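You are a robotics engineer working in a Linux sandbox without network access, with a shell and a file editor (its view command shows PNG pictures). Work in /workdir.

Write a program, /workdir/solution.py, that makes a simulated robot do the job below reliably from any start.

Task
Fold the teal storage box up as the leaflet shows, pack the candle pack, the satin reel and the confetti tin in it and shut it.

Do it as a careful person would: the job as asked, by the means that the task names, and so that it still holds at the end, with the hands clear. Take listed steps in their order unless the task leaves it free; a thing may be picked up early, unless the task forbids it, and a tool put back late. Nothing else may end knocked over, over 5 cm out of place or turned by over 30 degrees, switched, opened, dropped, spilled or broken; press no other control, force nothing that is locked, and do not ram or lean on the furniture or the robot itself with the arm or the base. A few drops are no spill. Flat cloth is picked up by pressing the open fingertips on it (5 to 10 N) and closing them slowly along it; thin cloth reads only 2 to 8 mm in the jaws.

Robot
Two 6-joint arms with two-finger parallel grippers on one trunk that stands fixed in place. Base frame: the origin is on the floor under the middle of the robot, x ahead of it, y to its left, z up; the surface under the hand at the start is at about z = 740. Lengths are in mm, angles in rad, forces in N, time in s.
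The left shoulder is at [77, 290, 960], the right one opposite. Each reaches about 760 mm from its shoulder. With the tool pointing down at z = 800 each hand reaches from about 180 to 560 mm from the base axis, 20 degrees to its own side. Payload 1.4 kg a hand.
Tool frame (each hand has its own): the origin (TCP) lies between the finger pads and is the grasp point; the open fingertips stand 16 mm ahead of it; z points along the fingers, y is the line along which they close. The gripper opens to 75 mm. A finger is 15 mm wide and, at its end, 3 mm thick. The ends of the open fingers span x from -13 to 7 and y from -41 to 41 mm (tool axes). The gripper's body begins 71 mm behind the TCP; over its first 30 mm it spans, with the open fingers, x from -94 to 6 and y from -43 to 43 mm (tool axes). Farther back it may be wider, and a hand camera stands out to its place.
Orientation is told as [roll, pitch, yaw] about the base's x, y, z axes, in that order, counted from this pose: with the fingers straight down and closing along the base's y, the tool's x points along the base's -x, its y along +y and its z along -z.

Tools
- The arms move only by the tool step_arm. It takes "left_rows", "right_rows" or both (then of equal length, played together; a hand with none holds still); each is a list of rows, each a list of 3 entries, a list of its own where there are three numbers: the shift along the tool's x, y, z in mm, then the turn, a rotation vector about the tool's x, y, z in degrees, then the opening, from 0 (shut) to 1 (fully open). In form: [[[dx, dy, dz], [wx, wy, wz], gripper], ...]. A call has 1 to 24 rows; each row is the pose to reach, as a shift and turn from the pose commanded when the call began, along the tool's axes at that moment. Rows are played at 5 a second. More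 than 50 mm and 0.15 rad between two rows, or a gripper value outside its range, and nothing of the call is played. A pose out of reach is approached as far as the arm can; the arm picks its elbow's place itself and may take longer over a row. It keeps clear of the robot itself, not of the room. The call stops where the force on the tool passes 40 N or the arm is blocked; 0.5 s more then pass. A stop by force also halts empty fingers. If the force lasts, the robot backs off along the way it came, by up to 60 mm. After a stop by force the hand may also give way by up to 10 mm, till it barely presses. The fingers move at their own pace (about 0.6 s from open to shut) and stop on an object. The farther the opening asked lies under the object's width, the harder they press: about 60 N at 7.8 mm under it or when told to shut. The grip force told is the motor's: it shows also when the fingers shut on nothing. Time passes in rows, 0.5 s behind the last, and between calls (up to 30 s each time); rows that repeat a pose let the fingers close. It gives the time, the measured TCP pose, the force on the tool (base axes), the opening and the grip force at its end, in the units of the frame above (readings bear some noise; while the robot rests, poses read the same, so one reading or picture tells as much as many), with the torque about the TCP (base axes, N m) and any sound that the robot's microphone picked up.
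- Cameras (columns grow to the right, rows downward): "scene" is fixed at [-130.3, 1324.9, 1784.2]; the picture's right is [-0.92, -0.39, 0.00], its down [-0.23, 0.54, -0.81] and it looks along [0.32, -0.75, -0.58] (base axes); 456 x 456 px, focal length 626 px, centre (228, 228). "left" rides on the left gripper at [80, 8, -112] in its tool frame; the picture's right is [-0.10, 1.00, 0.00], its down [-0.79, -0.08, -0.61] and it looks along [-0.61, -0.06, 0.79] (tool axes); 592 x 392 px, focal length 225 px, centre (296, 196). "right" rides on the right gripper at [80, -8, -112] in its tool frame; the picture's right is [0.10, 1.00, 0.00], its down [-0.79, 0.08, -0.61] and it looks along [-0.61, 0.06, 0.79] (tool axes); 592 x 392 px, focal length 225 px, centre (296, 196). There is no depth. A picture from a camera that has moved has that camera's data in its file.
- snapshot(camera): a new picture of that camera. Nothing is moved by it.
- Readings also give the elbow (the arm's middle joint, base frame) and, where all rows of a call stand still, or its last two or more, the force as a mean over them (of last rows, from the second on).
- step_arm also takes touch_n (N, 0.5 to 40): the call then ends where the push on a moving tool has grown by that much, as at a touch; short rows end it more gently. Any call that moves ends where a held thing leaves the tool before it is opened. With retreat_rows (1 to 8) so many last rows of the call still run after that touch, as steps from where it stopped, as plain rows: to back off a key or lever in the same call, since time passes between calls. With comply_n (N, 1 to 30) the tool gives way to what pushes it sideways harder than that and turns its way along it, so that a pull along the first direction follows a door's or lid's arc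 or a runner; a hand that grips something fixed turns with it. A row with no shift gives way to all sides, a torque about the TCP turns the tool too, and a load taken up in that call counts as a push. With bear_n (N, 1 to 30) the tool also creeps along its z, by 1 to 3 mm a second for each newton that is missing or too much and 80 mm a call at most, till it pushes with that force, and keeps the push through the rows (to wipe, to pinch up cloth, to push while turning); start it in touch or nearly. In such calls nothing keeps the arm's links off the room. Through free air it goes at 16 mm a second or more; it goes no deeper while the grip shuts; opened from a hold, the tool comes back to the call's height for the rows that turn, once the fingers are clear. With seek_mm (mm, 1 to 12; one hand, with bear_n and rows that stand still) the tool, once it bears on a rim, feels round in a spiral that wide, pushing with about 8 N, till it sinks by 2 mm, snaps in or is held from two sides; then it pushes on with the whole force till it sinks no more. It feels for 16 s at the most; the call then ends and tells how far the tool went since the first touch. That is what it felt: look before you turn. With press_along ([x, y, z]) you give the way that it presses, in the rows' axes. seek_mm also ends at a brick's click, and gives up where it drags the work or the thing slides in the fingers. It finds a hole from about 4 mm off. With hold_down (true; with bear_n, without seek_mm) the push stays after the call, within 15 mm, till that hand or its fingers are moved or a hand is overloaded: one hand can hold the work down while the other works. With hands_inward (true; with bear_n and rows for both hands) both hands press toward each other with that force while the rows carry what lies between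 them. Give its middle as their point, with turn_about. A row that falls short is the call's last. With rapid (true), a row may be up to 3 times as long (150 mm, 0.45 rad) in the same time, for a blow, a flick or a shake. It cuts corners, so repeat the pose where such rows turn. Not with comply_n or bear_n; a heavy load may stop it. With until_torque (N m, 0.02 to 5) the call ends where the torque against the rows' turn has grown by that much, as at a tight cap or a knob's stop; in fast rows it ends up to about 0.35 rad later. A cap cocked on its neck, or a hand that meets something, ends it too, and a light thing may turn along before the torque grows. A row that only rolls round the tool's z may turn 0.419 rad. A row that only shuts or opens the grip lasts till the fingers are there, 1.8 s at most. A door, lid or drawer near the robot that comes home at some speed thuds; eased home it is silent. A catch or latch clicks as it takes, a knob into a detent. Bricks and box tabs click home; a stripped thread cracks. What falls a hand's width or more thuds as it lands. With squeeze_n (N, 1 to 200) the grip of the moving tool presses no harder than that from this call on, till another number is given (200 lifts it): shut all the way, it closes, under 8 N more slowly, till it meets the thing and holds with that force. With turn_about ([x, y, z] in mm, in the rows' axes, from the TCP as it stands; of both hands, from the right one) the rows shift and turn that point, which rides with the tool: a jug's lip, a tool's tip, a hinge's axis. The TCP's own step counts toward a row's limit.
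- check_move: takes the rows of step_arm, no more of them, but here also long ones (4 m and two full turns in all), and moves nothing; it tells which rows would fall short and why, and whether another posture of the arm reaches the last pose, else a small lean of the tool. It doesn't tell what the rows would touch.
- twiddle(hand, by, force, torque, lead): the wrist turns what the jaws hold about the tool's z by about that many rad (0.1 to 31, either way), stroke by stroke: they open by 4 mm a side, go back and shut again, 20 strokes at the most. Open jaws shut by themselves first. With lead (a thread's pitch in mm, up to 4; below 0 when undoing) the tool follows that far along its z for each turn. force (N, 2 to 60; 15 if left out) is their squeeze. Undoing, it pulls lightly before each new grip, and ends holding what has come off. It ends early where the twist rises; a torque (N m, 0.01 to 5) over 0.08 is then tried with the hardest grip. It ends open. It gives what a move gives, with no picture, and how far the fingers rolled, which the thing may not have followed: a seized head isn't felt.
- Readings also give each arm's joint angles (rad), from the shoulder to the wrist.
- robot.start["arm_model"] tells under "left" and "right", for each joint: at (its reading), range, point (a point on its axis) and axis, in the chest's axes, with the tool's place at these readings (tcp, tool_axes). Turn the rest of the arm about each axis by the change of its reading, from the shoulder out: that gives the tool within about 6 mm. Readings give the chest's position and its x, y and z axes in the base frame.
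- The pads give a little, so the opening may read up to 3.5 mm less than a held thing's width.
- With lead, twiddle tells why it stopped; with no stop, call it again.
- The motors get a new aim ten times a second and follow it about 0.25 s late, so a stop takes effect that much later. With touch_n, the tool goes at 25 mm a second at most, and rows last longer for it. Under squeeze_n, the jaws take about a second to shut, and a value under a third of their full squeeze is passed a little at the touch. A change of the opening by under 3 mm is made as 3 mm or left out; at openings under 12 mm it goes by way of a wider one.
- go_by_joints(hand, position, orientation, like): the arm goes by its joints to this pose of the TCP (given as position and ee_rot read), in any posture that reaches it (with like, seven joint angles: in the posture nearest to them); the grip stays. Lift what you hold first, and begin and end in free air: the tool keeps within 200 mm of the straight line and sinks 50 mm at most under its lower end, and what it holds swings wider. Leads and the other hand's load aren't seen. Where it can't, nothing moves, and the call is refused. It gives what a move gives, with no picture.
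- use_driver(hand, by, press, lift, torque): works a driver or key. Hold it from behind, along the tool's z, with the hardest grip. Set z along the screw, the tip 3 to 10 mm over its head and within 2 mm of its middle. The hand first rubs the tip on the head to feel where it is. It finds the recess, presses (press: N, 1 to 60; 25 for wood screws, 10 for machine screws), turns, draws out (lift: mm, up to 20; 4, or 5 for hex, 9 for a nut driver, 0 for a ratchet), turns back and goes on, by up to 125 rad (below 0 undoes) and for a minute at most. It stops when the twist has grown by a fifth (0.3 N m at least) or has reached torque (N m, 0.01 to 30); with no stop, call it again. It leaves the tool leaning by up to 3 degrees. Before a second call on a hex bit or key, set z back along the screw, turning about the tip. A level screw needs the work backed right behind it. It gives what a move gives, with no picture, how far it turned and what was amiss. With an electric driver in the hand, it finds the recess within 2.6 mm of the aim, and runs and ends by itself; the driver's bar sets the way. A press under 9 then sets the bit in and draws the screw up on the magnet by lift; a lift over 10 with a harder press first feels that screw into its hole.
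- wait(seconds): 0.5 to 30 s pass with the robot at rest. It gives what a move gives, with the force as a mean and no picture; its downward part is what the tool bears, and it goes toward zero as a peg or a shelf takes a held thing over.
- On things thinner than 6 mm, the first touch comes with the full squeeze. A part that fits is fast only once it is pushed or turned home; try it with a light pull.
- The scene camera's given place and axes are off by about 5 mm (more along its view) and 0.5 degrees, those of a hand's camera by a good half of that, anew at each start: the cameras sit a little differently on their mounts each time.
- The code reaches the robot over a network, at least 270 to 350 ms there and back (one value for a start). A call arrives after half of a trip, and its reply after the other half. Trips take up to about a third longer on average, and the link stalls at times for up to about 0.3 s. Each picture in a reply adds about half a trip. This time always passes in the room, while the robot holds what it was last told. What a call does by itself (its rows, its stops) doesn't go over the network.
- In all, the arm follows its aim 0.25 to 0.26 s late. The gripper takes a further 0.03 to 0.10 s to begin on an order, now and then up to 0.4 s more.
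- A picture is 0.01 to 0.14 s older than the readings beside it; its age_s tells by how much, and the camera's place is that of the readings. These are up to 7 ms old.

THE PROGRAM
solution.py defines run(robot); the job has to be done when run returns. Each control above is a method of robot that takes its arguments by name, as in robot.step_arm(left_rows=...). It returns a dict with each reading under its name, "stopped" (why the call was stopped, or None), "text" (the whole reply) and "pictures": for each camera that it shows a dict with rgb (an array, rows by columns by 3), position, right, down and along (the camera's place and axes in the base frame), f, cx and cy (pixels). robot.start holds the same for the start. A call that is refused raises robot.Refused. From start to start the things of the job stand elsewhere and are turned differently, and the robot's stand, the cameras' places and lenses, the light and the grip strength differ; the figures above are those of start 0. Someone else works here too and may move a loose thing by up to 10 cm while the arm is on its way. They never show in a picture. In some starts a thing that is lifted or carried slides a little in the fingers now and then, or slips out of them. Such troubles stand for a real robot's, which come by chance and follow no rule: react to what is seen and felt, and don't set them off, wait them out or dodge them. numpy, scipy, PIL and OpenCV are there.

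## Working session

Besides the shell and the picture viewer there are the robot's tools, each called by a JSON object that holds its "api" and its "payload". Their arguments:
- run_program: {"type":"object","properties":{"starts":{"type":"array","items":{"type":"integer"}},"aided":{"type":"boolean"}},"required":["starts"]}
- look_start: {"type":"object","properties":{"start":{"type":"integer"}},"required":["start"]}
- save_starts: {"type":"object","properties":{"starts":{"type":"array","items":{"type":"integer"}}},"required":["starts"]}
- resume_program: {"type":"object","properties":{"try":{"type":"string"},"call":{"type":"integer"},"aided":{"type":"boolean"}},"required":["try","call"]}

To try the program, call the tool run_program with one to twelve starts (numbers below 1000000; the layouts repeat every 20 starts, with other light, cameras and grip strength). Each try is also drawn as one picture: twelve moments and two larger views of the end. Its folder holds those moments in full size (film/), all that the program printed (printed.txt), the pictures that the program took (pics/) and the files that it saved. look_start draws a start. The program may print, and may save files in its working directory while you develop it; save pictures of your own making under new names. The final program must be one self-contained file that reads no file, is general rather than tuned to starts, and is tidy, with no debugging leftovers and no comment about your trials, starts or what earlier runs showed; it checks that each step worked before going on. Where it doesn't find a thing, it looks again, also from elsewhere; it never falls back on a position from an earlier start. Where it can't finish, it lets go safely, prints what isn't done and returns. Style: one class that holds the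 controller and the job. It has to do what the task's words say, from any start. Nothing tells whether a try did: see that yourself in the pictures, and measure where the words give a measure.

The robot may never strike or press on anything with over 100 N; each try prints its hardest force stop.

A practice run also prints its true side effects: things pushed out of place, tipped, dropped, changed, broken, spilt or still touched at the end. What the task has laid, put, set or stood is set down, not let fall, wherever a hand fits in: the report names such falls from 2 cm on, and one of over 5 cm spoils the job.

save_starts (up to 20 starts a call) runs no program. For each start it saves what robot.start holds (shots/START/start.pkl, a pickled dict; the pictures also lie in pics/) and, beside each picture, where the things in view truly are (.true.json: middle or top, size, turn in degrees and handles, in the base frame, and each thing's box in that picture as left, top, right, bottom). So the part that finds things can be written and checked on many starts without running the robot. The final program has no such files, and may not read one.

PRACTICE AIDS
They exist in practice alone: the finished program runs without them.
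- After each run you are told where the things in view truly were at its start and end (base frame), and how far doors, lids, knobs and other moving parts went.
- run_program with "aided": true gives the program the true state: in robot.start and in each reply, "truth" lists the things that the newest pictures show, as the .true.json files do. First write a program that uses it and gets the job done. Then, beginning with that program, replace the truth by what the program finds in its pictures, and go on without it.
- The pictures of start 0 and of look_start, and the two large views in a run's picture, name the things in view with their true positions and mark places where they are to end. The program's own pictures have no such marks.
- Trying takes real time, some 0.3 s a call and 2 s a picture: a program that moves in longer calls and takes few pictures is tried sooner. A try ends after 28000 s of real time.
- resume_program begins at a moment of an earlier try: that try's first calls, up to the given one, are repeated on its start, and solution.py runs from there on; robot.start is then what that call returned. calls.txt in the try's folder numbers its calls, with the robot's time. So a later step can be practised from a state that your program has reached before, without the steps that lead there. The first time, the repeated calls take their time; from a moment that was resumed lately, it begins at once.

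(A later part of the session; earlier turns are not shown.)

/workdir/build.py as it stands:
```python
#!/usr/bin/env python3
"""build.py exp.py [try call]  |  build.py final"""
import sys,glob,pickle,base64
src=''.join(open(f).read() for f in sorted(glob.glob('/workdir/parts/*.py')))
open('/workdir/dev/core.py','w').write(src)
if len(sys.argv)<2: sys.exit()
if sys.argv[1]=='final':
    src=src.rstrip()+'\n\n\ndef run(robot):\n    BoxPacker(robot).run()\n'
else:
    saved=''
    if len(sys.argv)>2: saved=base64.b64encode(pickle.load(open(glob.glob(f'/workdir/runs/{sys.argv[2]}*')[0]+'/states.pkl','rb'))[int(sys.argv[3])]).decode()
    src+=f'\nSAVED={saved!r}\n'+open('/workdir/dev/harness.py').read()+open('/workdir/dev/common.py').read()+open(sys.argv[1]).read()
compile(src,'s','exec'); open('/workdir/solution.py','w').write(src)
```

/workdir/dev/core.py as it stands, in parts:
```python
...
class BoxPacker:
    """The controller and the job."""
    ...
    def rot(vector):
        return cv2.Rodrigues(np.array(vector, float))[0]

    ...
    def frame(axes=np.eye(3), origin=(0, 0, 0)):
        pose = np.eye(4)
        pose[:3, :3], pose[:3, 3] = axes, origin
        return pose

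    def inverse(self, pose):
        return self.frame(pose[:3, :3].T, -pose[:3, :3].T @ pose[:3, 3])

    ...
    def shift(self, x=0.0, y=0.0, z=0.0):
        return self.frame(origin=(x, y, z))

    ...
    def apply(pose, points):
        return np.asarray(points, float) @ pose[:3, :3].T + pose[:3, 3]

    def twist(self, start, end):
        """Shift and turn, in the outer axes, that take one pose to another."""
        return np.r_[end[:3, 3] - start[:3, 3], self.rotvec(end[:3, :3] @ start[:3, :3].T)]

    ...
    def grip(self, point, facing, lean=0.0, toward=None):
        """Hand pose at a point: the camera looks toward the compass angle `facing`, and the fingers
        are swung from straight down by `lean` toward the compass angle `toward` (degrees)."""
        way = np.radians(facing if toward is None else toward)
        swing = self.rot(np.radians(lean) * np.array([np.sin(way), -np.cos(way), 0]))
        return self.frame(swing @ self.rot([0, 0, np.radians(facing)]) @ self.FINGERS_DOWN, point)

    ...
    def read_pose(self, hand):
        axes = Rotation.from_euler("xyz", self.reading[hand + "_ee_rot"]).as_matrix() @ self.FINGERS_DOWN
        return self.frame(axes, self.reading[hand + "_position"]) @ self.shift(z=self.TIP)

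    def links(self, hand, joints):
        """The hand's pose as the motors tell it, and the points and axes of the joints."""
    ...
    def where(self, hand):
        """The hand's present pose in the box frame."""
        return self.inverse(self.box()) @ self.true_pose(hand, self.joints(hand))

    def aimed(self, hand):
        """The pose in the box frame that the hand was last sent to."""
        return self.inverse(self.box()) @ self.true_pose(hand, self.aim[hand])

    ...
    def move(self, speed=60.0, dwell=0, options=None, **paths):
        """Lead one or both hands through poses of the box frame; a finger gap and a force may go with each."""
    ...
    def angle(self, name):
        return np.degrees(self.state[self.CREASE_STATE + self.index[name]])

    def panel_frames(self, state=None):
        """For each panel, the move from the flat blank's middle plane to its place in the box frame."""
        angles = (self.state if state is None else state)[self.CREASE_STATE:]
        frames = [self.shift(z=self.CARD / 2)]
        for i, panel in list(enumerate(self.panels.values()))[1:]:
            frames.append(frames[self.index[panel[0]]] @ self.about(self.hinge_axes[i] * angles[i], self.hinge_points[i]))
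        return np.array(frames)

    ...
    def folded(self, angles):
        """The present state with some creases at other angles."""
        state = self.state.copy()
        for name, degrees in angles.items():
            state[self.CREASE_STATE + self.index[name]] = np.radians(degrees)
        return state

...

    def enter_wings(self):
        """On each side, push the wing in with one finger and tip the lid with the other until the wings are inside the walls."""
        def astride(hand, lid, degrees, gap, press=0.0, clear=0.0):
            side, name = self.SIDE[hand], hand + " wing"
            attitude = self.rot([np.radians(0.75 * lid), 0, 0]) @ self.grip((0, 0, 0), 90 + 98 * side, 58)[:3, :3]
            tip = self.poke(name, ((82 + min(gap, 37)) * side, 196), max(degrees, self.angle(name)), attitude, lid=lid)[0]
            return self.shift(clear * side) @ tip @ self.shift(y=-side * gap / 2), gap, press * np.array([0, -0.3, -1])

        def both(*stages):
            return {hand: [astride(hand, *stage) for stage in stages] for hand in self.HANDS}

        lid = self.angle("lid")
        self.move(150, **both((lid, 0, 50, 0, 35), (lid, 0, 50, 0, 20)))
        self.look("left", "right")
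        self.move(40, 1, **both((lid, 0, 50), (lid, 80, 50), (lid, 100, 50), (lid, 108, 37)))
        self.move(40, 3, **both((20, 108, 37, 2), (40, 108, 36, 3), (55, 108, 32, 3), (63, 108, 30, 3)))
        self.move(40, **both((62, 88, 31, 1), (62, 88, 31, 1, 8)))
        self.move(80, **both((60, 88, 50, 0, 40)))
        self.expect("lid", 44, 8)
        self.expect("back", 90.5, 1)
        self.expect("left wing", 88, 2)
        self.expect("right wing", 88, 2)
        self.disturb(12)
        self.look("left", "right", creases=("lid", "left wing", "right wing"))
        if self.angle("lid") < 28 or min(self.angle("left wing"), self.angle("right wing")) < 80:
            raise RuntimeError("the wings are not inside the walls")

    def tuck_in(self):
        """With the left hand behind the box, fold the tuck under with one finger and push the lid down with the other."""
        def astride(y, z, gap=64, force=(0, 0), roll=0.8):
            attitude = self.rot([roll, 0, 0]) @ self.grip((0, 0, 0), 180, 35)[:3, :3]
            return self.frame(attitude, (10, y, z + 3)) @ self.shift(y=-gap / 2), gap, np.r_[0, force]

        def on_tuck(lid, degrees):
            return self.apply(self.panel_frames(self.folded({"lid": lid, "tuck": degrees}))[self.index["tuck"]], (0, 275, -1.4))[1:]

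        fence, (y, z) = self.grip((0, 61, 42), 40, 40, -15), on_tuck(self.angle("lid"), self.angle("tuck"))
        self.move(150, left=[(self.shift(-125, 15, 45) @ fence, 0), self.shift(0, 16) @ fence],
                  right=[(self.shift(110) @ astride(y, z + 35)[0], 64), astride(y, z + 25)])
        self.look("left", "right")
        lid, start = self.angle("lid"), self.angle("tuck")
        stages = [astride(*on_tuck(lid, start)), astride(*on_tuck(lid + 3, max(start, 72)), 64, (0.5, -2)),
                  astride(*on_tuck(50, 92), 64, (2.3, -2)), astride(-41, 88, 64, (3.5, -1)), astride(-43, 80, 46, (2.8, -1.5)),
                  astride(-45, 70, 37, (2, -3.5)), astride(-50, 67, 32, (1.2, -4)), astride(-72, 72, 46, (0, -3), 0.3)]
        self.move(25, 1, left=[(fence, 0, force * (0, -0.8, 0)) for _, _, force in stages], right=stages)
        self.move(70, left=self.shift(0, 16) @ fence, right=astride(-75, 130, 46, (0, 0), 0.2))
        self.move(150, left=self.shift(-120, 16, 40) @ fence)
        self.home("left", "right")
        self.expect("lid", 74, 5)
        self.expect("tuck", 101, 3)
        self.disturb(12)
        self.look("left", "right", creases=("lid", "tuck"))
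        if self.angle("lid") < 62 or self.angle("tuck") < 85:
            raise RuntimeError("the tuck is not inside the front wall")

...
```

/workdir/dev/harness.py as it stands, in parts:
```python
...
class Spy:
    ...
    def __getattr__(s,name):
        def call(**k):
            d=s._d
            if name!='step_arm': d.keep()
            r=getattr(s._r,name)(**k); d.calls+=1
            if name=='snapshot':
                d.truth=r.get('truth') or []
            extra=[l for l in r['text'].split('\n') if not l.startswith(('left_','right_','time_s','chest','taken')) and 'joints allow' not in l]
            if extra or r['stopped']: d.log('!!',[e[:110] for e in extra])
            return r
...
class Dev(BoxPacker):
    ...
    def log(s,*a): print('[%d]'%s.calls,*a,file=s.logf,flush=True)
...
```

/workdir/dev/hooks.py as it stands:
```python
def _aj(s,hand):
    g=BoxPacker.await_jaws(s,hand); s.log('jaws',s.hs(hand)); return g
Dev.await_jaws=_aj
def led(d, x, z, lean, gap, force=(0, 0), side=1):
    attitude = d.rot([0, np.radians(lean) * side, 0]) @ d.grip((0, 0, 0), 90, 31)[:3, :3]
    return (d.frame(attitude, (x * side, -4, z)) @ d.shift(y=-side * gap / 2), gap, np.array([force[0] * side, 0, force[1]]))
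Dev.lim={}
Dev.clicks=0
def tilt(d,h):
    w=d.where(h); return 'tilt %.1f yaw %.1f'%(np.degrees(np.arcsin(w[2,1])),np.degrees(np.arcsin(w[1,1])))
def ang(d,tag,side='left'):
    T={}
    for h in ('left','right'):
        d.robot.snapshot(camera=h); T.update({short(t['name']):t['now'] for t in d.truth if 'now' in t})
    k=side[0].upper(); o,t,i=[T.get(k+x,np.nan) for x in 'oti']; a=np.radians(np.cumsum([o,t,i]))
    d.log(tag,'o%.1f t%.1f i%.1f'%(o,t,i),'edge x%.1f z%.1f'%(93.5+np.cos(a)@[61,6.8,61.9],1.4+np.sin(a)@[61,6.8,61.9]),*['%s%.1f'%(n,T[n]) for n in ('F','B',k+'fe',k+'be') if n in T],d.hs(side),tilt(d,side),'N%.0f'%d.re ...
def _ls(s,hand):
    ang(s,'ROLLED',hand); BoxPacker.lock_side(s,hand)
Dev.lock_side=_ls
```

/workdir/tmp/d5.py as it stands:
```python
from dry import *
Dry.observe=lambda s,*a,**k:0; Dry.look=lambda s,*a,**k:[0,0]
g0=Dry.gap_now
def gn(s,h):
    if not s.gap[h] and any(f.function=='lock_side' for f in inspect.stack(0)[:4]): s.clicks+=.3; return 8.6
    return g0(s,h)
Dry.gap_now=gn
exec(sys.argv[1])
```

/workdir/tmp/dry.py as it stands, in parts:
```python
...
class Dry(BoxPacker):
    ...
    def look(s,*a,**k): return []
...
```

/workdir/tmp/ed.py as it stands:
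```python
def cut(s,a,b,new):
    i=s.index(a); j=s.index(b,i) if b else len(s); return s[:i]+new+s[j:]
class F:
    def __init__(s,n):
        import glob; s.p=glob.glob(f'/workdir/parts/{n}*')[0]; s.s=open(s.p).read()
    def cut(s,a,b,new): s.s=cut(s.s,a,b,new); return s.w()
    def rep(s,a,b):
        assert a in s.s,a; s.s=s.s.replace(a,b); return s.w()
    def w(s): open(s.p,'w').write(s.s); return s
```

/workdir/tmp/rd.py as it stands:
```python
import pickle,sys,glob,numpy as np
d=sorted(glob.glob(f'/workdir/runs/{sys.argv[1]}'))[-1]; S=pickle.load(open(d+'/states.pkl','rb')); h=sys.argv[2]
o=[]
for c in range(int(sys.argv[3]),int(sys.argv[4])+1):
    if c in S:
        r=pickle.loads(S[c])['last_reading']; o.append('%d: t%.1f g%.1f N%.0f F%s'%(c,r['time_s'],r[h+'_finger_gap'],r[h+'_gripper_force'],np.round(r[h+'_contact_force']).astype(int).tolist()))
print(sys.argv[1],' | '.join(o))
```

{"api": "resume_program", "payload": {"try": "084_start5", "call": 327, "aided": true}}

```text
start 5: the program ran to its end; ended at 654 s after 23 calls; force stops 0; side effects: box back is still touched; box lid is still touched; box flap is still touched; picture: runs/091_start5/film.png
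truly, at the start (base frame, mm): teal storage box middle [395.0, 164.0, 741.0], turned -108.0 degrees; candle pack middle [535.0, -164.0, 753.0], turned -86.0 degrees; teal storage box inside top [399.0, 162.0, 743.0], turned -108.0 degrees; satin reel middle [440.0, -166.0, 754.0], turned -99.0 degrees; confetti tin middle [360.0, -169.0, 754.0], turned -79.0 degrees; teal storage box front wall middle [313.0, 191.0, 741.0], turned to 0.0 degrees (shut 90.0, open 0.0); teal storage box left front ear middle [350.0, 300.0, 741.0], turned to -0.0 degrees (shut 90.0, open 0.0); teal storage box right front ear middle [278.0, 82.0, 741.0], turned to -0.0 degrees (shut 90.0, open 0.0); teal storage box left outer wall middle [434.0, 281.0, 741.0], turned to -0.0 degrees (shut 90.0, open 0.0); teal storage box right outer wall middle [356.0, 46.0, 741.0], turned to -0.0 degrees (shut 90.0, open 0.0); teal storage box back wall middle [478.0, 136.0, 741.0], turned to -0.0 degrees (shut 90.0, open 0.0); teal storage box left wall top middle [445.0, 314.0, 741.0], turned to 0.0 degrees (shut 90.0, open 0.0); teal storage box right wall top middle [346.0, 14.0, 741.0], turned to 0.0 degrees (shut 90.0, open 0.0); teal storage box left back ear middle [513.0, 246.0, 741.0], turned to 0.0 degrees (shut 90.0, open 0.0); teal storage box right back ear middle [440.0, 28.0, 741.0], turned to 0.0 degrees (shut 90.0, open 0.0); teal storage box left inner wall middle [456.0, 345.0, 741.0], turned to 0.0 degrees (shut 90.0, open 0.0)
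truly, at the end (base frame, mm): teal storage box middle [394.0, 51.0, 741.0], turned -89.0 degrees; candle pack middle [389.0, 81.0, 752.0], turned -89.0 degrees; teal storage box inside top [398.0, 51.0, 743.0], turned -89.0 degrees; satin reel middle [366.0, 13.0, 753.0], turned -98.0 degrees; teal storage box back wall middle [450.0, 52.0, 772.0], turned to 91.3 degrees (shut 90.0, open 0.0); teal storage box tuck flap middle [346.0, 50.0, 814.0], turned to 108.3 degrees (shut 90.0, open 0.0); teal storage box lid middle [398.0, 51.0, 822.0], turned to 68.4 degrees (shut 90.0, open 0.0); teal storage box front wall middle [338.0, 50.0, 772.0], turned to 89.5 degrees (shut 90.0, open 0.0); teal storage box right lid wing middle [391.0, -32.0, 801.0], turned to 88.5 degrees (shut 90.0, open 0.0); teal storage box right wall top middle [396.0, -39.0, 803.0], turned to 79.5 degrees (shut 90.0, open 0.0); teal storage box right front ear middle [365.0, -40.0, 771.0], turned to 89.5 degrees (shut 90.0, open 0.0); teal storage box left lid wing middle [388.0, 133.0, 801.0], turned to 88.5 degrees (shut 90.0, open 0.0); teal storage box left inner wall middle [392.0, 137.0, 774.0], turned to 99.7 degrees (shut 90.0, open 0.0); teal storage box right inner wall middle [396.0, -35.0, 774.0], turned to 99.7 degrees (shut 90.0, open 0.0); teal storage box left wall top middle [392.0, 141.0, 803.0], turned to 79.5 degrees (shut 90.0, open 0.0); teal storage box left outer wall middle [392.0, 144.0, 772.0], turned to 89.6 degrees (shut 90.0, open 0.0)
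truly, parts that move: teal storage box front wall turns from 90 (shut) to 0 (open) degrees: 0 at the start, 0 to 89.5 on the way, 89.5 at the end; teal storage box left front ear turns from 90 (shut) to 0 (open) degrees: -0 at the start, -0 to -0 on the way, -0 at the end; teal storage box right front ear turns from 90 (shut) to 0 (open) degrees: -0 at the start, -0 to 89.5 on the way, 89.5 at the end; teal storage box left outer wall turns from 90 (shut) to 0 (open) degrees: -0 at the start, -0 to 89.6 on the way, 89.6 at the end; teal storage box right outer wall turns from 90 (shut) to 0 (open) degrees: -0 at the start, -0 to -0 on the way, -0 at the end; teal storage box back wall turns from 90 (shut) to 0 (open) degrees: -0 at the start, -0 to 91.3 on the way, 91.3 at the end; teal storage box left wall top turns from 90 (shut) to 0 (open) degrees: 0 at the start, 0 to 79.5 on the way, 79.5 at the end; teal storage box right wall top turns from 90 (shut) to 0 (open) degrees: 0 at the start, 0 to 79.5 on the way, 79.5 at the end
```

```bash
cd /workdir; ./L2 | grep -v "  experiment"
```

```text
/workdir/runs/091_start5
[329] experiment LOOK l96/118 r42/45 m19  box 400,52 y-90 (-4+0-0 y-0) B=89(T91) lid=45
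[329] plan 45 47 [-56.  143.6] [ 13.5 147.8] 0.06 70
[329] plan 45 74 [-52.4 126.4] [  6.3 140.9] 0.24 60
[329] plan 46 94 [-46.  113.2] [ -6.2 129.1] 0.38 43
[329] plan 48 110 [-38.8 103.7] [ -8.5 126.8] 0.65 38
[329] plan 53 121 [-35.   93.3] [-13.8 120.8] 0.91 35
[329] plan 63 116 [-42.3  76.8] [-22.9 107.5] 1.01 36
[329] plan 70 108 [-48.2  70.6] [-27.7  97.3] 0.92 34
[332] [ 10.  -57.2 143.9] box 394,52,741 y-90 t0 B=91 F=89 Lw=87 Rw=87 lid=42 tuck=47 | l -0,63,39 off -0,2,-3 g0.0 | r 12,-23,149 off 0,-2,0 g68.1
[335] [  9.3 -57.6 123.6] box 394,52,741 y-90 t0 B=91 F=89 Lw=87 Rw=87 lid=47 tuck=66 | l -0,63,39 off -0,2,-3 g0.0 | r 11,-29,133 off -1,-5,-3 g60.2
[338] [ 11.  -49.7 111.7] box 394,51,741 y-89 t0 B=91 F=89 Lw=88 Rw=88 lid=49 tuck=85 | l -1,62,39 off -1,1,-3 g0.0 | r 13,-31,122 off 1,-4,-2 g42.6
[341] [ 10.9 -40.4 103.3] box 395,51,741 y-89 t0 B=91 F=89 Lw=88 Rw=88 lid=50 tuck=105 | l -0,62,41 off -0,1,-1 g0.0 | r 13,-26,118 off 1,-1,-0 g39.8
[344] [ 10.8 -30.7  99.5] box 395,51,741 y-89 t0 B=90 F=89 Lw=87 Rw=87 lid=48 tuck=123 | l -0,62,41 off -0,1,-1 g0.0 | r 13,-23,115 off 1,4,6 g33.8
[347] [ 10.4 -38.4  80.2] box 395,51,741 y-89 t0 B=90 F=89 Lw=88 Rw=88 lid=57 tuck=120 | l -0,62,41 off -0,1,-1 g0.0 | r 13,-31,97 off 1,4,4 g37.1
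[350] [ 11.1 -48.4  67.7] box 394,51,741 y-89 t0 B=91 F=89 Lw=88 Rw=88 lid=68 tuck=108 | l 0,63,41 off 0,2,-1 g0.0 | r 13,-40,83 off 1,0,-3 g34.5
[350] end 652.9 cpu 2
```

```bash
cd /workdir/tmp; cat > e.py <<'EOF'
from ed import F
f=F('85')
f.cut('        def astride(y, z, gap=64','        self.move(150, left=self.shift(-120','''        def astride(lid, tuck, force=(0, 0), down=38, clear=(0, 0)):
            frames = self.panel_frames(self.folded({"lid": lid, "tuck": tuck}))
            on_tuck = self.apply(frames[self.index["tuck"]], (10, 228 + down, -self.CARD / 2 - clear[0]))
            on_lid = self.apply(frames[self.index["lid"]], (10, 210, -self.CARD / 2 - clear[1]))
            _, y, z = on_lid - on_tuck
            attitude = self.rot([np.arctan2(z, y), 0, 0]) @ self.grip((0, 0, 0), 180, 35)[:3, :3]
            return self.frame(attitude, (on_tuck + on_lid) / 2) @ self.shift(z=-3.5), np.hypot(y, z), np.r_[0, force]

        if not self.wings_in():
            self.enter_wings()
        fence, (pose, gap, _) = self.grip((0, 61, 42), 40, 40, -15), astride(self.angle("lid"), self.angle("tuck"), clear=(0, 25))
        self.move(150, left=[(self.shift(-125, 15, 45) @ fence, 0), self.shift(0, 16) @ fence],
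                  right=[(self.shift(110, 0, 40) @ pose, gap), self.shift(z=30) @ pose])
        self.look("left", "right")
        lid, tuck = self.angle("lid"), self.angle("tuck")
        stages = [astride(lid, tuck, clear=(0, 25)), astride(max(lid, 44), max(tuck, 74), (0.5, -1.5), clear=(0, 15)),
                  astride(46, 94, (2, -1.5)), astride(48, 110, (2.8, -1)), astride(53, 120, (2.9, -1.3)),
                  astride(63, 116, (2.7, -2.2)), astride(70, 108, (1.5, -3), 32), astride(76, 101, (0, -3), 14, (18, 0))]
        self.move(25, 1, left=[(fence, 0, force * (0, -0.8, 0)) for _, _, force in stages], right=stages)
        self.move(70, left=self.shift(0, 16) @ fence, right=self.shift(z=55) @ self.aimed("right"))
''')
f.rep('''        if self.angle("lid") < 28 or min(self.angle("left wing"), self.angle("right wing")) < 80:
''','''        if not self.wings_in():
''').rep('''    def enter_wings(self):''','''    def wings_in(self):
        return self.angle("lid") > 28 and min(self.angle("left wing"), self.angle("right wing")) > 80

    def enter_wings(self):''')
EOF
python3 e.py; cd ..; ./build.py; cd tmp; sed -n 1,200p dry.py | head -80; python3 d5.py "
for lid in (32,46):
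  for x,y,yaw in ((400,52,-90),(380,45,-94),(410,58,-87)):
    b=dry(x,y,yaw,F=89,B=90,lid=lid,tuck=47,Lw=88,Rw=88,Lo=90,Ro=90,Lt=80,Rt=80,Li=99,Ri=99,Lfe=90,Rfe=90,Lbe=90,Rbe=90); b.tuck_in()" | cut -c1-200 | tail -40
```

```text
"""dry run with ideal arms; prints clearances per move"""
from off import *
import traceback,inspect
SEEN=set()
class Dry(BoxPacker):
    clicks=0; follow={}; quiet=False; lim=dict(j=4,pl=12,tb=6,arm=18,pan=6); rows=0
    def joints(s,h): return s.aim[h] if hasattr(s,'aim') else super().joints(h)
    def look(s,*a,**k): return []
    def gap_now(s,h): return s.gap[h] or (62 if any(f.function=='pinch_front' for f in inspect.stack(0)[:4]) else 2.8)
    def log(s,*a): pass
    def peek(s,*a,**k): pass
    def hs(s,h): return ''
    def play(s,tracks,**o):
        R={h:[] for h in s.HANDS}
        n=len(next(iter(tracks.values()))); s.rows+=n+5
        fr=[f for f in inspect.stack()[1:5] if f.function not in('move','play')][0]; loc=fr.frame.f_locals
        keep=s.state.copy()
        for i,row in enumerate(zip(*tracks.values())):
            for h,(q,g,F) in zip(tracks,row): s.aim[h],s.gap[h],s.push[h]=q,g,F
            if s.quiet or (i%2 and i<n-1): continue
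            if fr.function=='reshape': s.state=loc['start']+(i+1)/n*(loc['goal']-loc['start'])
            elif fr.function in s.follow: s.follow[fr.function](s,loc,keep)
            o=None
            for h in s.HANDS:
                o=ev(s,h,(s.where(h),s.gap[h],s.push[h]),s.aim[h],list(s.panels),o); R[h].append(o)
        s.state=keep
        if s.quiet: return
        for h in s.HANDS:
            r=R[h]; L=s.lim
            if getattr(s,'only',0):
                if h not in tracks: continue
                for x,y in zip(r,R['right']): x['arm']=y['arm']
            if min(x['jm'][0] for x in r)<L['j'] or min(x['plat'] for x in r)<L['pl'] or min(x['table'] for x in r)<L['tb'] or min(x['arm'] for x in r)<L['arm'] or min(x['panel'][0] for x in r)<L['pan']:
                t='%s:%s %s'%(fr.function,fr.code_context[0].strip()[5:32] if fr.code_context else '',h[0])+' '+fmt(r)[7:]
                k=(fr.function,h,fmt(r)[7:])
                if k not in SEEN: print(t)
                SEEN.add(k)
def dry(x=400,y=150,yaw=-90,**a):
    b=mk(x,y,yaw,cls=Dry); b.cov*=1e-6; setang(b,**a); b.quiet=True; b.home('left','right'); b.quiet=False; return b
def load(run,call):
    import glob
    b=mk(cls=Dry); b.__dict__.update(pickle.loads(pickle.load(open(sorted(glob.glob(f'/workdir/runs/{run}*'))[0]+'/states.pkl','rb'))[call])); b.reading=b.last_reading; b.cov=b.cov*1e-6
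    return b
def _poke(s,loc,keep):
    k=s.index[loc['name']]; p=s.apply(s.inverse(s.panel_frames(keep)[k]),s.where(loc['hand'])[:3,3])-s.hinge_points[k]
    if np.any(s.push[loc['hand']]): s.state[s.CREASE_STATE+k]=keep[s.CREASE_STATE+k]+np.arctan2(p[2]+5,p[:2]@s.panels[loc['name']][1])
Dry.follow['fold_ear']=_poke
SPOT={'confetti tin':(369,-172,-73),'satin reel':(448,-162,-93),'candle pack':(543,-152,-80)}
def _sg(s,n,v):
    x,y,a=SPOT[n]; return np.r_[s.apply(s.inverse(s.box()),(x,y,743))[:2],a+90-s.askew()]
Dry.spot_good=_sg; Dry.look=lambda s,*a:[0,0]; Dry.take_view=lambda s,*a:0; Dry.check_load=lambda s,n:0; Dry.truth=[]

Dry.goods=lambda s:""
tuck_in:move(25, 1, left=[(fence, 0 r j4 29@0 pl 51 tb 79 pan -1 tuck/fing@26 arm 32
tuck_in:move(70, left=self.shift(0, r j3 57@0 pl 115 tb 119 pan -1 tuck/fing@0 arm 92
tuck_in:move(25, 1, left=[(fence, 0 r j3 32@17 pl 37 tb 79 pan -1 tuck/fing@26 arm 34
tuck_in:move(70, left=self.shift(0, r j3 52@0 pl 93 tb 119 pan -1 tuck/fing@0 arm 91
tuck_in:move(25, 1, left=[(fence, 0 r j4 24@0 pl 60 tb 79 pan -1 tuck/fing@26 arm 31
tuck_in:move(70, left=self.shift(0, r j3 60@0 pl 126 tb 119 pan -1 tuck/fing@0 arm 92
tuck_in:move(25, 1, left=[(fence, 0 r j3 33@15 pl 51 tb 78 pan -1 tuck/fing@20 arm 57
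tuck_in:move(25, 1, left=[(fence, 0 r j3 32@15 pl 37 tb 78 pan -1 tuck/fing@20 arm 57
tuck_in:move(25, 1, left=[(fence, 0 r j3 34@15 pl 60 tb 78 pan -1 tuck/fing@20 arm 57
```

```bash
cd /workdir; sed -n '/STEP raise the front/,/STEP raise the back/p' runs/084_start7/log.txt | cut -c1-170; python3 tmp/rd.py 084_start7 left 18 45 | tail -28 | cut -c1-100
```

```text
[12] STEP raise the front wall
[13]   pinch_front l -54,-85,22 off 1,-1,-0 g74.9
[14] pinch_front LOOK l149/158 m1  box 408,152 y-118 (-2-6-0 y-1)
[15]   pinch_front l -54,-87,-0 off 1,-3,1 g74.9
[16]   pinch_front l -54,-87,0 off 1,-5,2 g66.7
[17]   pinch_front l -54,-87,-0 off 1,-8,1 g66.0
[18]   pinch_front l -53,-79,16 off 2,2,-4 g49.2
[19]   pinch_front l -55,-84,76 off -0,1,1 g74.9
[21] pinch_front LOOK l174/229 r330/491 m1  box 408,152 y-118 (-2-6+1 y+0) F=16
[22]   pinch_front l -54,-83,33 off 1,-1,-0 g74.9
[23] pinch_front LOOK l142/160 m0  box 408,152 y-118 (-2-6+1 y+0)
[24]   pinch_front l -54,-84,-0 off 1,-2,1 g74.9
[25]   pinch_front l -54,-84,-0 off 1,-5,1 g67.0
[26]   pinch_front l -53,-85,-0 off 2,-7,1 g64.4
[27]   pinch_front l -52,-78,18 off 3,1,-2 g54.8
[28]   pinch_front l -55,-82,75 off 0,1,0 g74.9
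[30] pinch_front LOOK l163/221 r321/485 m1  box 412,149 y-118 (-2-5+1 y+0) F=28
[31]   pinch_front l -55,-80,42 off -0,-1,0 g74.9
[32] pinch_front LOOK l118/166 m1  box 412,149 y-118 (-2-5+1 y-0)
[33]   pinch_front l -54,-81,0 off 1,-1,2 g74.9
[34]   pinch_front l -54,-81,-0 off 1,-4,1 g65.3
[35]   pinch_front l -54,-81,-0 off 1,-6,1 g62.7
[36]   pinch_front l -53,-74,18 off 2,-12,8 g48.5
[37]   pinch_front l -55,-79,75 off 0,1,-0 g74.9
[39] pinch_front LOOK l164/220 r320/463 m1  box 416,147 y-118 (-2-5+1 y+0) F=36(T37)
[40]   pinch_front l -55,-79,49 off 0,1,1 g74.9
[41] pinch_front LOOK l143/186 m2  box 416,147 y-118 (-2-5+1 y+0) F=36(T37)
[42]   pinch_front l -54,-81,1 off 1,-2,2 g74.6
[43]   pinch_front l -54,-81,0 off 1,-5,2 g65.3
[44] !! ['stops so far: 1, the hardest at 40 N', 'stopped in row 3 (left hand): the force on the tool passed its limit at 40 N (the readings are from after the ']
[44] FAIL a move fell short: stopped in row 3 (left hand): the force on the tool passed its limit at 40 N (the readings are from after the stop); the commanded pose is no
[45] !! ['stops so far: 1, the hardest at 40 N']
[45]   let_go l -53,-80,30 off 1,-3,-3 g74.9
[46] !! ['stops so far: 1, the hardest at 40 N']
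[46]   home l -187,-159,132 off 1,-1,-3 g74.9
[47] !! ['stops so far: 1, the hardest at 40 N']
[47]   let_go r 276,94,154 off 1,1,-4 g74.9
[48] !! ['stops so far: 1, the hardest at 40 N']
[48]   withdraw r 201,95,150 off 1,1,-3 g74.9
[49] !! ['stops so far: 1, the hardest at 40 N']
[49]   home r 265,92,127 off 1,2,-3 g74.9
[51] attempt LOOK l151/257 r318/464 m2  box 422,144 y-118 (-3-4+1 y+0) F=37
[52] !! ['stops so far: 1, the hardest at 40 N']
[52]   pinch_front l -53,-82,46 off 2,-2,-2 g74.9
[53] pinch_front LOOK l133/180 m1  box 421,144 y-118 (-2-4+1 y+0)
[54] !! ['stops so far: 1, the hardest at 40 N']
[54]   pinch_front l -52,-83,1 off 3,-3,2 g74.9
[55] !! ['stops so far: 1, the hardest at 40 N']
[55]   pinch_front l -52,-81,1 off 3,-4,2 g65.3
[56] !! ['stops so far: 1, the hardest at 40 N']
[56]   pinch_front l -52,-72,0 off 3,3,1 g42.2
[57] !! ['stops so far: 1, the hardest at 40 N']
[57]   pinch_front l -51,-58,5 off 4,6,-4 g2.6
[58] !! ['stops so far: 1, the hardest at 40 N']
[58]   pinch_front l -54,-82,72 off 1,-1,-3 g74.9
[60] pinch_front LOOK l149/186 r318/458 m2  box 424,143 y-118 (-2-5-0 y+0) F=66
[60] STEP raise the back wall
084_start7 18: t31.9 g49.2 N0 F[0, 1, 16] | 19: t35.0 g74.9 N0 F[4, -1, 0] | 20: t35.0 g74.9 N0 F[4,
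```

```bash
cd /workdir/tmp; cat > e.py <<'EOF'
from ed import F
F('60').rep('''        start, press = self.angle("front"), np.array([0, 0, -16.5])
''','''        start = self.angle("front")
        press = np.array([0, 0, -16.5 if start < 31 else -11.0])
''')
F('50').rep('''self.FULL_GAP) for hand in hands})
''','''self.FULL_GAP) for hand in hands})
        for hand in hands:
            self.resync(hand)
''')
F('20').rep('''    def settle(self''','''    def resync(self, hand):
        """A free hand that rests far from its aim shows that the robot's commanded pose is not the one kept here."""
        if np.linalg.norm(self.twist(self.where(hand), self.aimed(hand))[:3]) > 8:
            self.commanded[hand] = self.read_pose(hand) @ self.inverse(self.links(hand, self.aim[hand])[0]) @ self.commanded[hand]

    def settle(self''')
EOF
python3 e.py; cd ..; sed -i "s/and 'joints allow' not in l\]/and 'joints allow' not in l and 'stops so far' not in l]/" dev/harness.py; cat >> dev/hooks.py <<'EOF'
def _rs(s,hand):
    c=s.commanded[hand]; BoxPacker.resync(s,hand)
    if c is not s.commanded[hand]: s.log('RESYNC Error',hand)
Dev.resync=_rs
EOF
./B "d.go(tries=2)"
```

```text
(no output)
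```

{"api": "run_program", "payload": {"starts": [10,11,12,13,14,15,16,17,18,19], "aided": true}}

```text
start 10: the program ran to its end; ended at 638 s after 345 calls; force stops 0; side effects: none; picture: runs/092_start10/film.png
truly, at the start (base frame, mm): teal storage box middle [382.0, 129.0, 741.0], turned -105.0 degrees; candle pack middle [518.0, -199.0, 753.0], turned -95.0 degrees; teal storage box inside top [385.0, 128.0, 743.0], turned -105.0 degrees; satin reel middle [424.0, -186.0, 754.0], turned -108.0 degrees; confetti tin middle [345.0, -175.0, 754.0], turned -88.0 degrees; parts tray middle [439.0, -188.0, 745.0], turned -98.0 degrees; teal storage box right inner wall middle [333.0, -55.0, 741.0], turned to 0.0 degrees (shut 90.0, open 0.0); teal storage box right front ear middle [269.0, 40.0, 741.0], turned to -0.0 degrees (shut 90.0, open 0.0); teal storage box right wall top middle [341.0, -23.0, 741.0], turned to 0.0 degrees (shut 90.0, open 0.0); teal storage box front wall middle [298.0, 152.0, 741.0], turned to 0.0 degrees (shut 90.0, open 0.0); teal storage box right outer wall middle [350.0, 9.0, 741.0], turned to -0.0 degrees (shut 90.0, open 0.0); teal storage box right back ear middle [435.0, -4.0, 741.0], turned to 0.0 degrees (shut 90.0, open 0.0); teal storage box left front ear middle [328.0, 262.0, 741.0], turned to -0.0 degrees (shut 90.0, open 0.0); teal storage box right lid wing middle [522.0, -16.0, 741.0], turned to 0.0 degrees (shut 90.0, open 0.0); teal storage box back wall middle [466.0, 107.0, 741.0], turned to -0.0 degrees (shut 90.0, open 0.0); teal storage box left outer wall middle [413.0, 249.0, 741.0], turned to -0.0 degrees (shut 90.0, open 0.0)
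truly, at the end (base frame, mm): parts tray middle [439.0, -188.0, 745.0], turned -98.0 degrees; teal storage box left wall top middle [404.0, 137.0, 803.0], turned to 79.8 degrees (shut 90.0, open 0.0); teal storage box left outer wall middle [404.0, 140.0, 772.0], turned to 89.6 degrees (shut 90.0, open 0.0); teal storage box left inner wall middle [404.0, 133.0, 774.0], turned to 99.4 degrees (shut 90.0, open 0.0); teal storage box right wall top middle [405.0, -44.0, 803.0], turned to 79.8 degrees (shut 90.0, open 0.0); teal storage box right outer wall middle [405.0, -47.0, 772.0], turned to 89.6 degrees (shut 90.0, open 0.0); teal storage box right inner wall middle [405.0, -40.0, 774.0], turned to 99.4 degrees (shut 90.0, open 0.0); teal storage box lid middle [405.0, 47.0, 800.0], turned to 91.2 degrees (shut 90.0, open 0.0); teal storage box front wall middle [347.0, 46.0, 772.0], turned to 89.2 degrees (shut 90.0, open 0.0); dusting rag middle [779.0, -235.0, 752.0], its own corners [[701.0, -207.0, 745.0], [701.0, -272.0, 741.0], [839.0, -344.0, 741.0], [894.0, -219.0, 742.0]], 32% lying open; window rag middle [747.0, 475.0, 755.0], its own corners [[767.0, 506.0, 742.0], [808.0, 405.0, 775.0], [713.0, 375.0, 774.0], [669.0, 549.0, 744.0]], 37% lying open; box leaflet middle [792.0, 142.0, 873.0], turned -84.0 degrees
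truly, parts that move: teal storage box right inner wall turns from 90 (shut) to 0 (open) degrees: 0 at the start, -0.1 to 108.9 on the way, 99.4 at the end; teal storage box right front ear turns from 90 (shut) to 0 (open) degrees: -0 at the start, -0 to 157.6 on the way, 89.5 at the end; teal storage box right wall top turns from 90 (shut) to 0 (open) degrees: 0 at the start, -0.1 to 98.8 on the way, 79.8 at the end; teal storage box front wall turns from 90 (shut) to 0 (open) degrees: 0 at the start, 0 to 123.4 on the way, 89.2 at the end; teal storage box right outer wall turns from 90 (shut) to 0 (open) degrees: -0 at the start, -0 to 90.4 on the way, 89.6 at the end; teal storage box right back ear turns from 90 (shut) to 0 (open) degrees: 0 at the start, -4.1 to 136 on the way, 89.5 at the end; teal storage box left front ear turns from 90 (shut) to 0 (open) degrees: -0 at the start, -0.3 to 161.3 on the way, 89.5 at the end; teal storage box right lid wing turns from 90 (shut) to 0 (open) degrees: 0 at the start, 0 to 114.6 on the way, 89 at the end
The box is folded, packed and shut.

start 11: the program ran to its end; ended at 431 s after 235 calls; force stops 0; side effects: pb tray was pushed out of place; pb tin is still touched; confetti tin was let fall 5 cm into its place; picture: runs/092_start11/film.png
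truly, at the start (base frame, mm): teal storage box middle [378.0, 137.0, 741.0], turned -60.0 degrees; candle pack middle [542.0, -170.0, 753.0], turned -91.0 degrees; teal storage box inside top [381.0, 139.0, 743.0], turned -60.0 degrees; satin reel middle [447.0, -164.0, 754.0], turned -104.0 degrees; confetti tin middle [367.0, -159.0, 754.0], turned -84.0 degrees; teal storage box front wall middle [303.0, 93.0, 741.0], turned to 0.0 degrees (shut 90.0, open 0.0); parts tray middle [462.0, -165.0, 745.0], turned -94.0 degrees; teal storage box right front ear middle [362.0, -6.0, 741.0], turned to -0.0 degrees (shut 90.0, open 0.0); teal storage box left front ear middle [246.0, 193.0, 741.0], turned to -0.0 degrees (shut 90.0, open 0.0); teal storage box right outer wall middle [440.0, 29.0, 741.0], turned to -0.0 degrees (shut 90.0, open 0.0); teal storage box left outer wall middle [316.0, 244.0, 741.0], turned to -0.0 degrees (shut 90.0, open 0.0); teal storage box back wall middle [453.0, 180.0, 741.0], turned to -0.0 degrees (shut 90.0, open 0.0); teal storage box right wall top middle [457.0, 0.0, 741.0], turned to 0.0 degrees (shut 90.0, open 0.0); teal storage box right inner wall middle [474.0, -29.0, 741.0], turned to 0.0 degrees (shut 90.0, open 0.0); teal storage box left wall top middle [299.0, 273.0, 741.0], turned to 0.0 degrees (shut 90.0, open 0.0); teal storage box right back ear middle [510.0, 80.0, 741.0], turned to 0.0 degrees (shut 90.0, open 0.0)
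truly, at the end (base frame, mm): teal storage box middle [420.0, 194.0, 741.0], turned -94.0 degrees; candle pack middle [525.0, 1.0, 753.0], turned -91.0 degrees; teal storage box inside top [424.0, 194.0, 743.0], turned -94.0 degrees; satin reel middle [436.0, 7.0, 754.0], turned -104.0 degrees; confetti tin middle [353.0, 42.0, 781.0], turned -80.0 degrees; teal storage box right front ear middle [382.0, 106.0, 771.0], turned to 89.5 degrees (shut 90.0, open 0.0); teal storage box right outer wall middle [414.0, 101.0, 772.0], turned to 89.6 degrees (shut 90.0, open 0.0); teal storage box right wall top middle [414.0, 104.0, 803.0], turned to 80.0 degrees (shut 90.0, open 0.0); teal storage box right inner wall middle [414.0, 108.0, 774.0], turned to 99.2 degrees (shut 90.0, open 0.0); parts tray middle [444.0, 6.0, 745.0], turned -94.0 degrees; teal storage box right lid wing middle [471.0, 86.0, 858.0], turned to 0.2 degrees (shut 90.0, open 0.0); teal storage box front wall middle [363.0, 198.0, 772.0], turned to 89.4 degrees (shut 90.0, open 0.0); teal storage box left wall top middle [426.0, 284.0, 803.0], turned to 80.1 degrees (shut 90.0, open 0.0); teal storage box left lid wing middle [485.0, 295.0, 858.0], turned to 0.1 degrees (shut 90.0, open 0.0); teal storage box left outer wall middle [426.0, 287.0, 772.0], turned to 89.6 degrees (shut 90.0, open 0.0); teal storage box left inner wall middle [426.0, 280.0, 774.0], turned to 99.1 degrees (shut 90.0, open 0.0)
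truly, parts that move: teal storage box front wall turns from 90 (shut) to 0 (open) degrees: 0 at the start, 0 to 124 on the way, 89.4 at the end; teal storage box right front ear turns from 90 (shut) to 0 (open) degrees: -0 at the start, -0 to 159.1 on the way, 89.5 at the end; teal storage box left front ear turns from 90 (shut) to 0 (open) degrees: -0 at the start, -0.4 to 157.4 on the way, 89.5 at the end; teal storage box right outer wall turns from 90 (shut) to 0 (open) degrees: -0 at the start, -0.2 to 90.4 on the way, 89.6 at the end; teal storage box left outer wall turns from 90 (shut) to 0 (open) degrees: -0 at the start, -1 to 90.5 on the way, 89.6 at the end; teal storage box back wall turns from 90 (shut) to 0 (open) degrees: -0 at the start, -0.1 to 89.4 on the way, 89.4 at the end; teal storage box right wall top turns from 90 (shut) to 0 (open) degrees: 0 at the start, 0 to 98.7 on the way, 80 at the end; teal storage box right inner wall turns from 90 (shut) to 0 (open) degrees: 0 at the start, 0 to 110.5 on the way, 99.2 at the end
Trying to pack the confetti tin: the box has shifted

start 12: the program ran to its end; ended at 590 s after 323 calls; force stops 0; side effects: none; picture: runs/092_start12/film.png
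truly, at the start (base frame, mm): teal storage box middle [377.0, 166.0, 741.0], turned -67.0 degrees; candle pack middle [540.0, -190.0, 753.0], turned -76.0 degrees; teal storage box inside top [380.0, 167.0, 743.0], turned -67.0 degrees; satin reel middle [447.0, -208.0, 754.0], turned -89.0 degrees; confetti tin middle [368.0, -223.0, 754.0], turned -69.0 degrees; teal storage box front wall middle [297.0, 132.0, 741.0], turned to 0.0 degrees (shut 90.0, open 0.0); teal storage box right front ear middle [343.0, 26.0, 741.0], turned to -0.0 degrees (shut 90.0, open 0.0); parts tray middle [462.0, -205.0, 745.0], turned -79.0 degrees; teal storage box right outer wall middle [425.0, 51.0, 741.0], turned to -0.0 degrees (shut 90.0, open 0.0); teal storage box right wall top middle [439.0, 20.0, 741.0], turned to 0.0 degrees (shut 90.0, open 0.0); teal storage box left front ear middle [253.0, 238.0, 741.0], turned to -0.0 degrees (shut 90.0, open 0.0); teal storage box back wall middle [457.0, 200.0, 741.0], turned to -0.0 degrees (shut 90.0, open 0.0); teal storage box right inner wall middle [452.0, -10.0, 741.0], turned to 0.0 degrees (shut 90.0, open 0.0); teal storage box right back ear middle [501.0, 93.0, 741.0], turned to 0.0 degrees (shut 90.0, open 0.0); teal storage box left outer wall middle [328.0, 280.0, 741.0], turned to -0.0 degrees (shut 90.0, open 0.0); teal storage box left wall top middle [315.0, 311.0, 741.0], turned to 0.0 degrees (shut 90.0, open 0.0)
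truly, at the end (base frame, mm): parts tray middle [462.0, -205.0, 745.0], turned -79.0 degrees; teal storage box left wall top middle [399.0, 145.0, 803.0], turned to 80.1 degrees (shut 90.0, open 0.0); teal storage box left outer wall middle [399.0, 148.0, 772.0], turned to 89.6 degrees (shut 90.0, open 0.0); teal storage box left inner wall middle [399.0, 141.0, 774.0], turned to 99.1 degrees (shut 90.0, open 0.0); teal storage box right wall top middle [406.0, -36.0, 803.0], turned to 80.8 degrees (shut 90.0, open 0.0); teal storage box right outer wall middle [406.0, -39.0, 772.0], turned to 89.6 degrees (shut 90.0, open 0.0); teal storage box right inner wall middle [406.0, -32.0, 774.0], turned to 98.5 degrees (shut 90.0, open 0.0); teal storage box lid middle [403.0, 54.0, 800.0], turned to 91.2 degrees (shut 90.0, open 0.0); teal storage box front wall middle [346.0, 52.0, 772.0], turned to 89.2 degrees (shut 90.0, open 0.0); dusting rag middle [779.0, -235.0, 752.0], its own corners [[701.0, -207.0, 745.0], [701.0, -272.0, 741.0], [839.0, -344.0, 741.0], [894.0, -219.0, 742.0]], 32% lying open; window rag middle [747.0, 475.0, 755.0], its own corners [[767.0, 506.0, 742.0], [808.0, 405.0, 775.0], [713.0, 375.0, 774.0], [669.0, 549.0, 744.0]], 37% lying open
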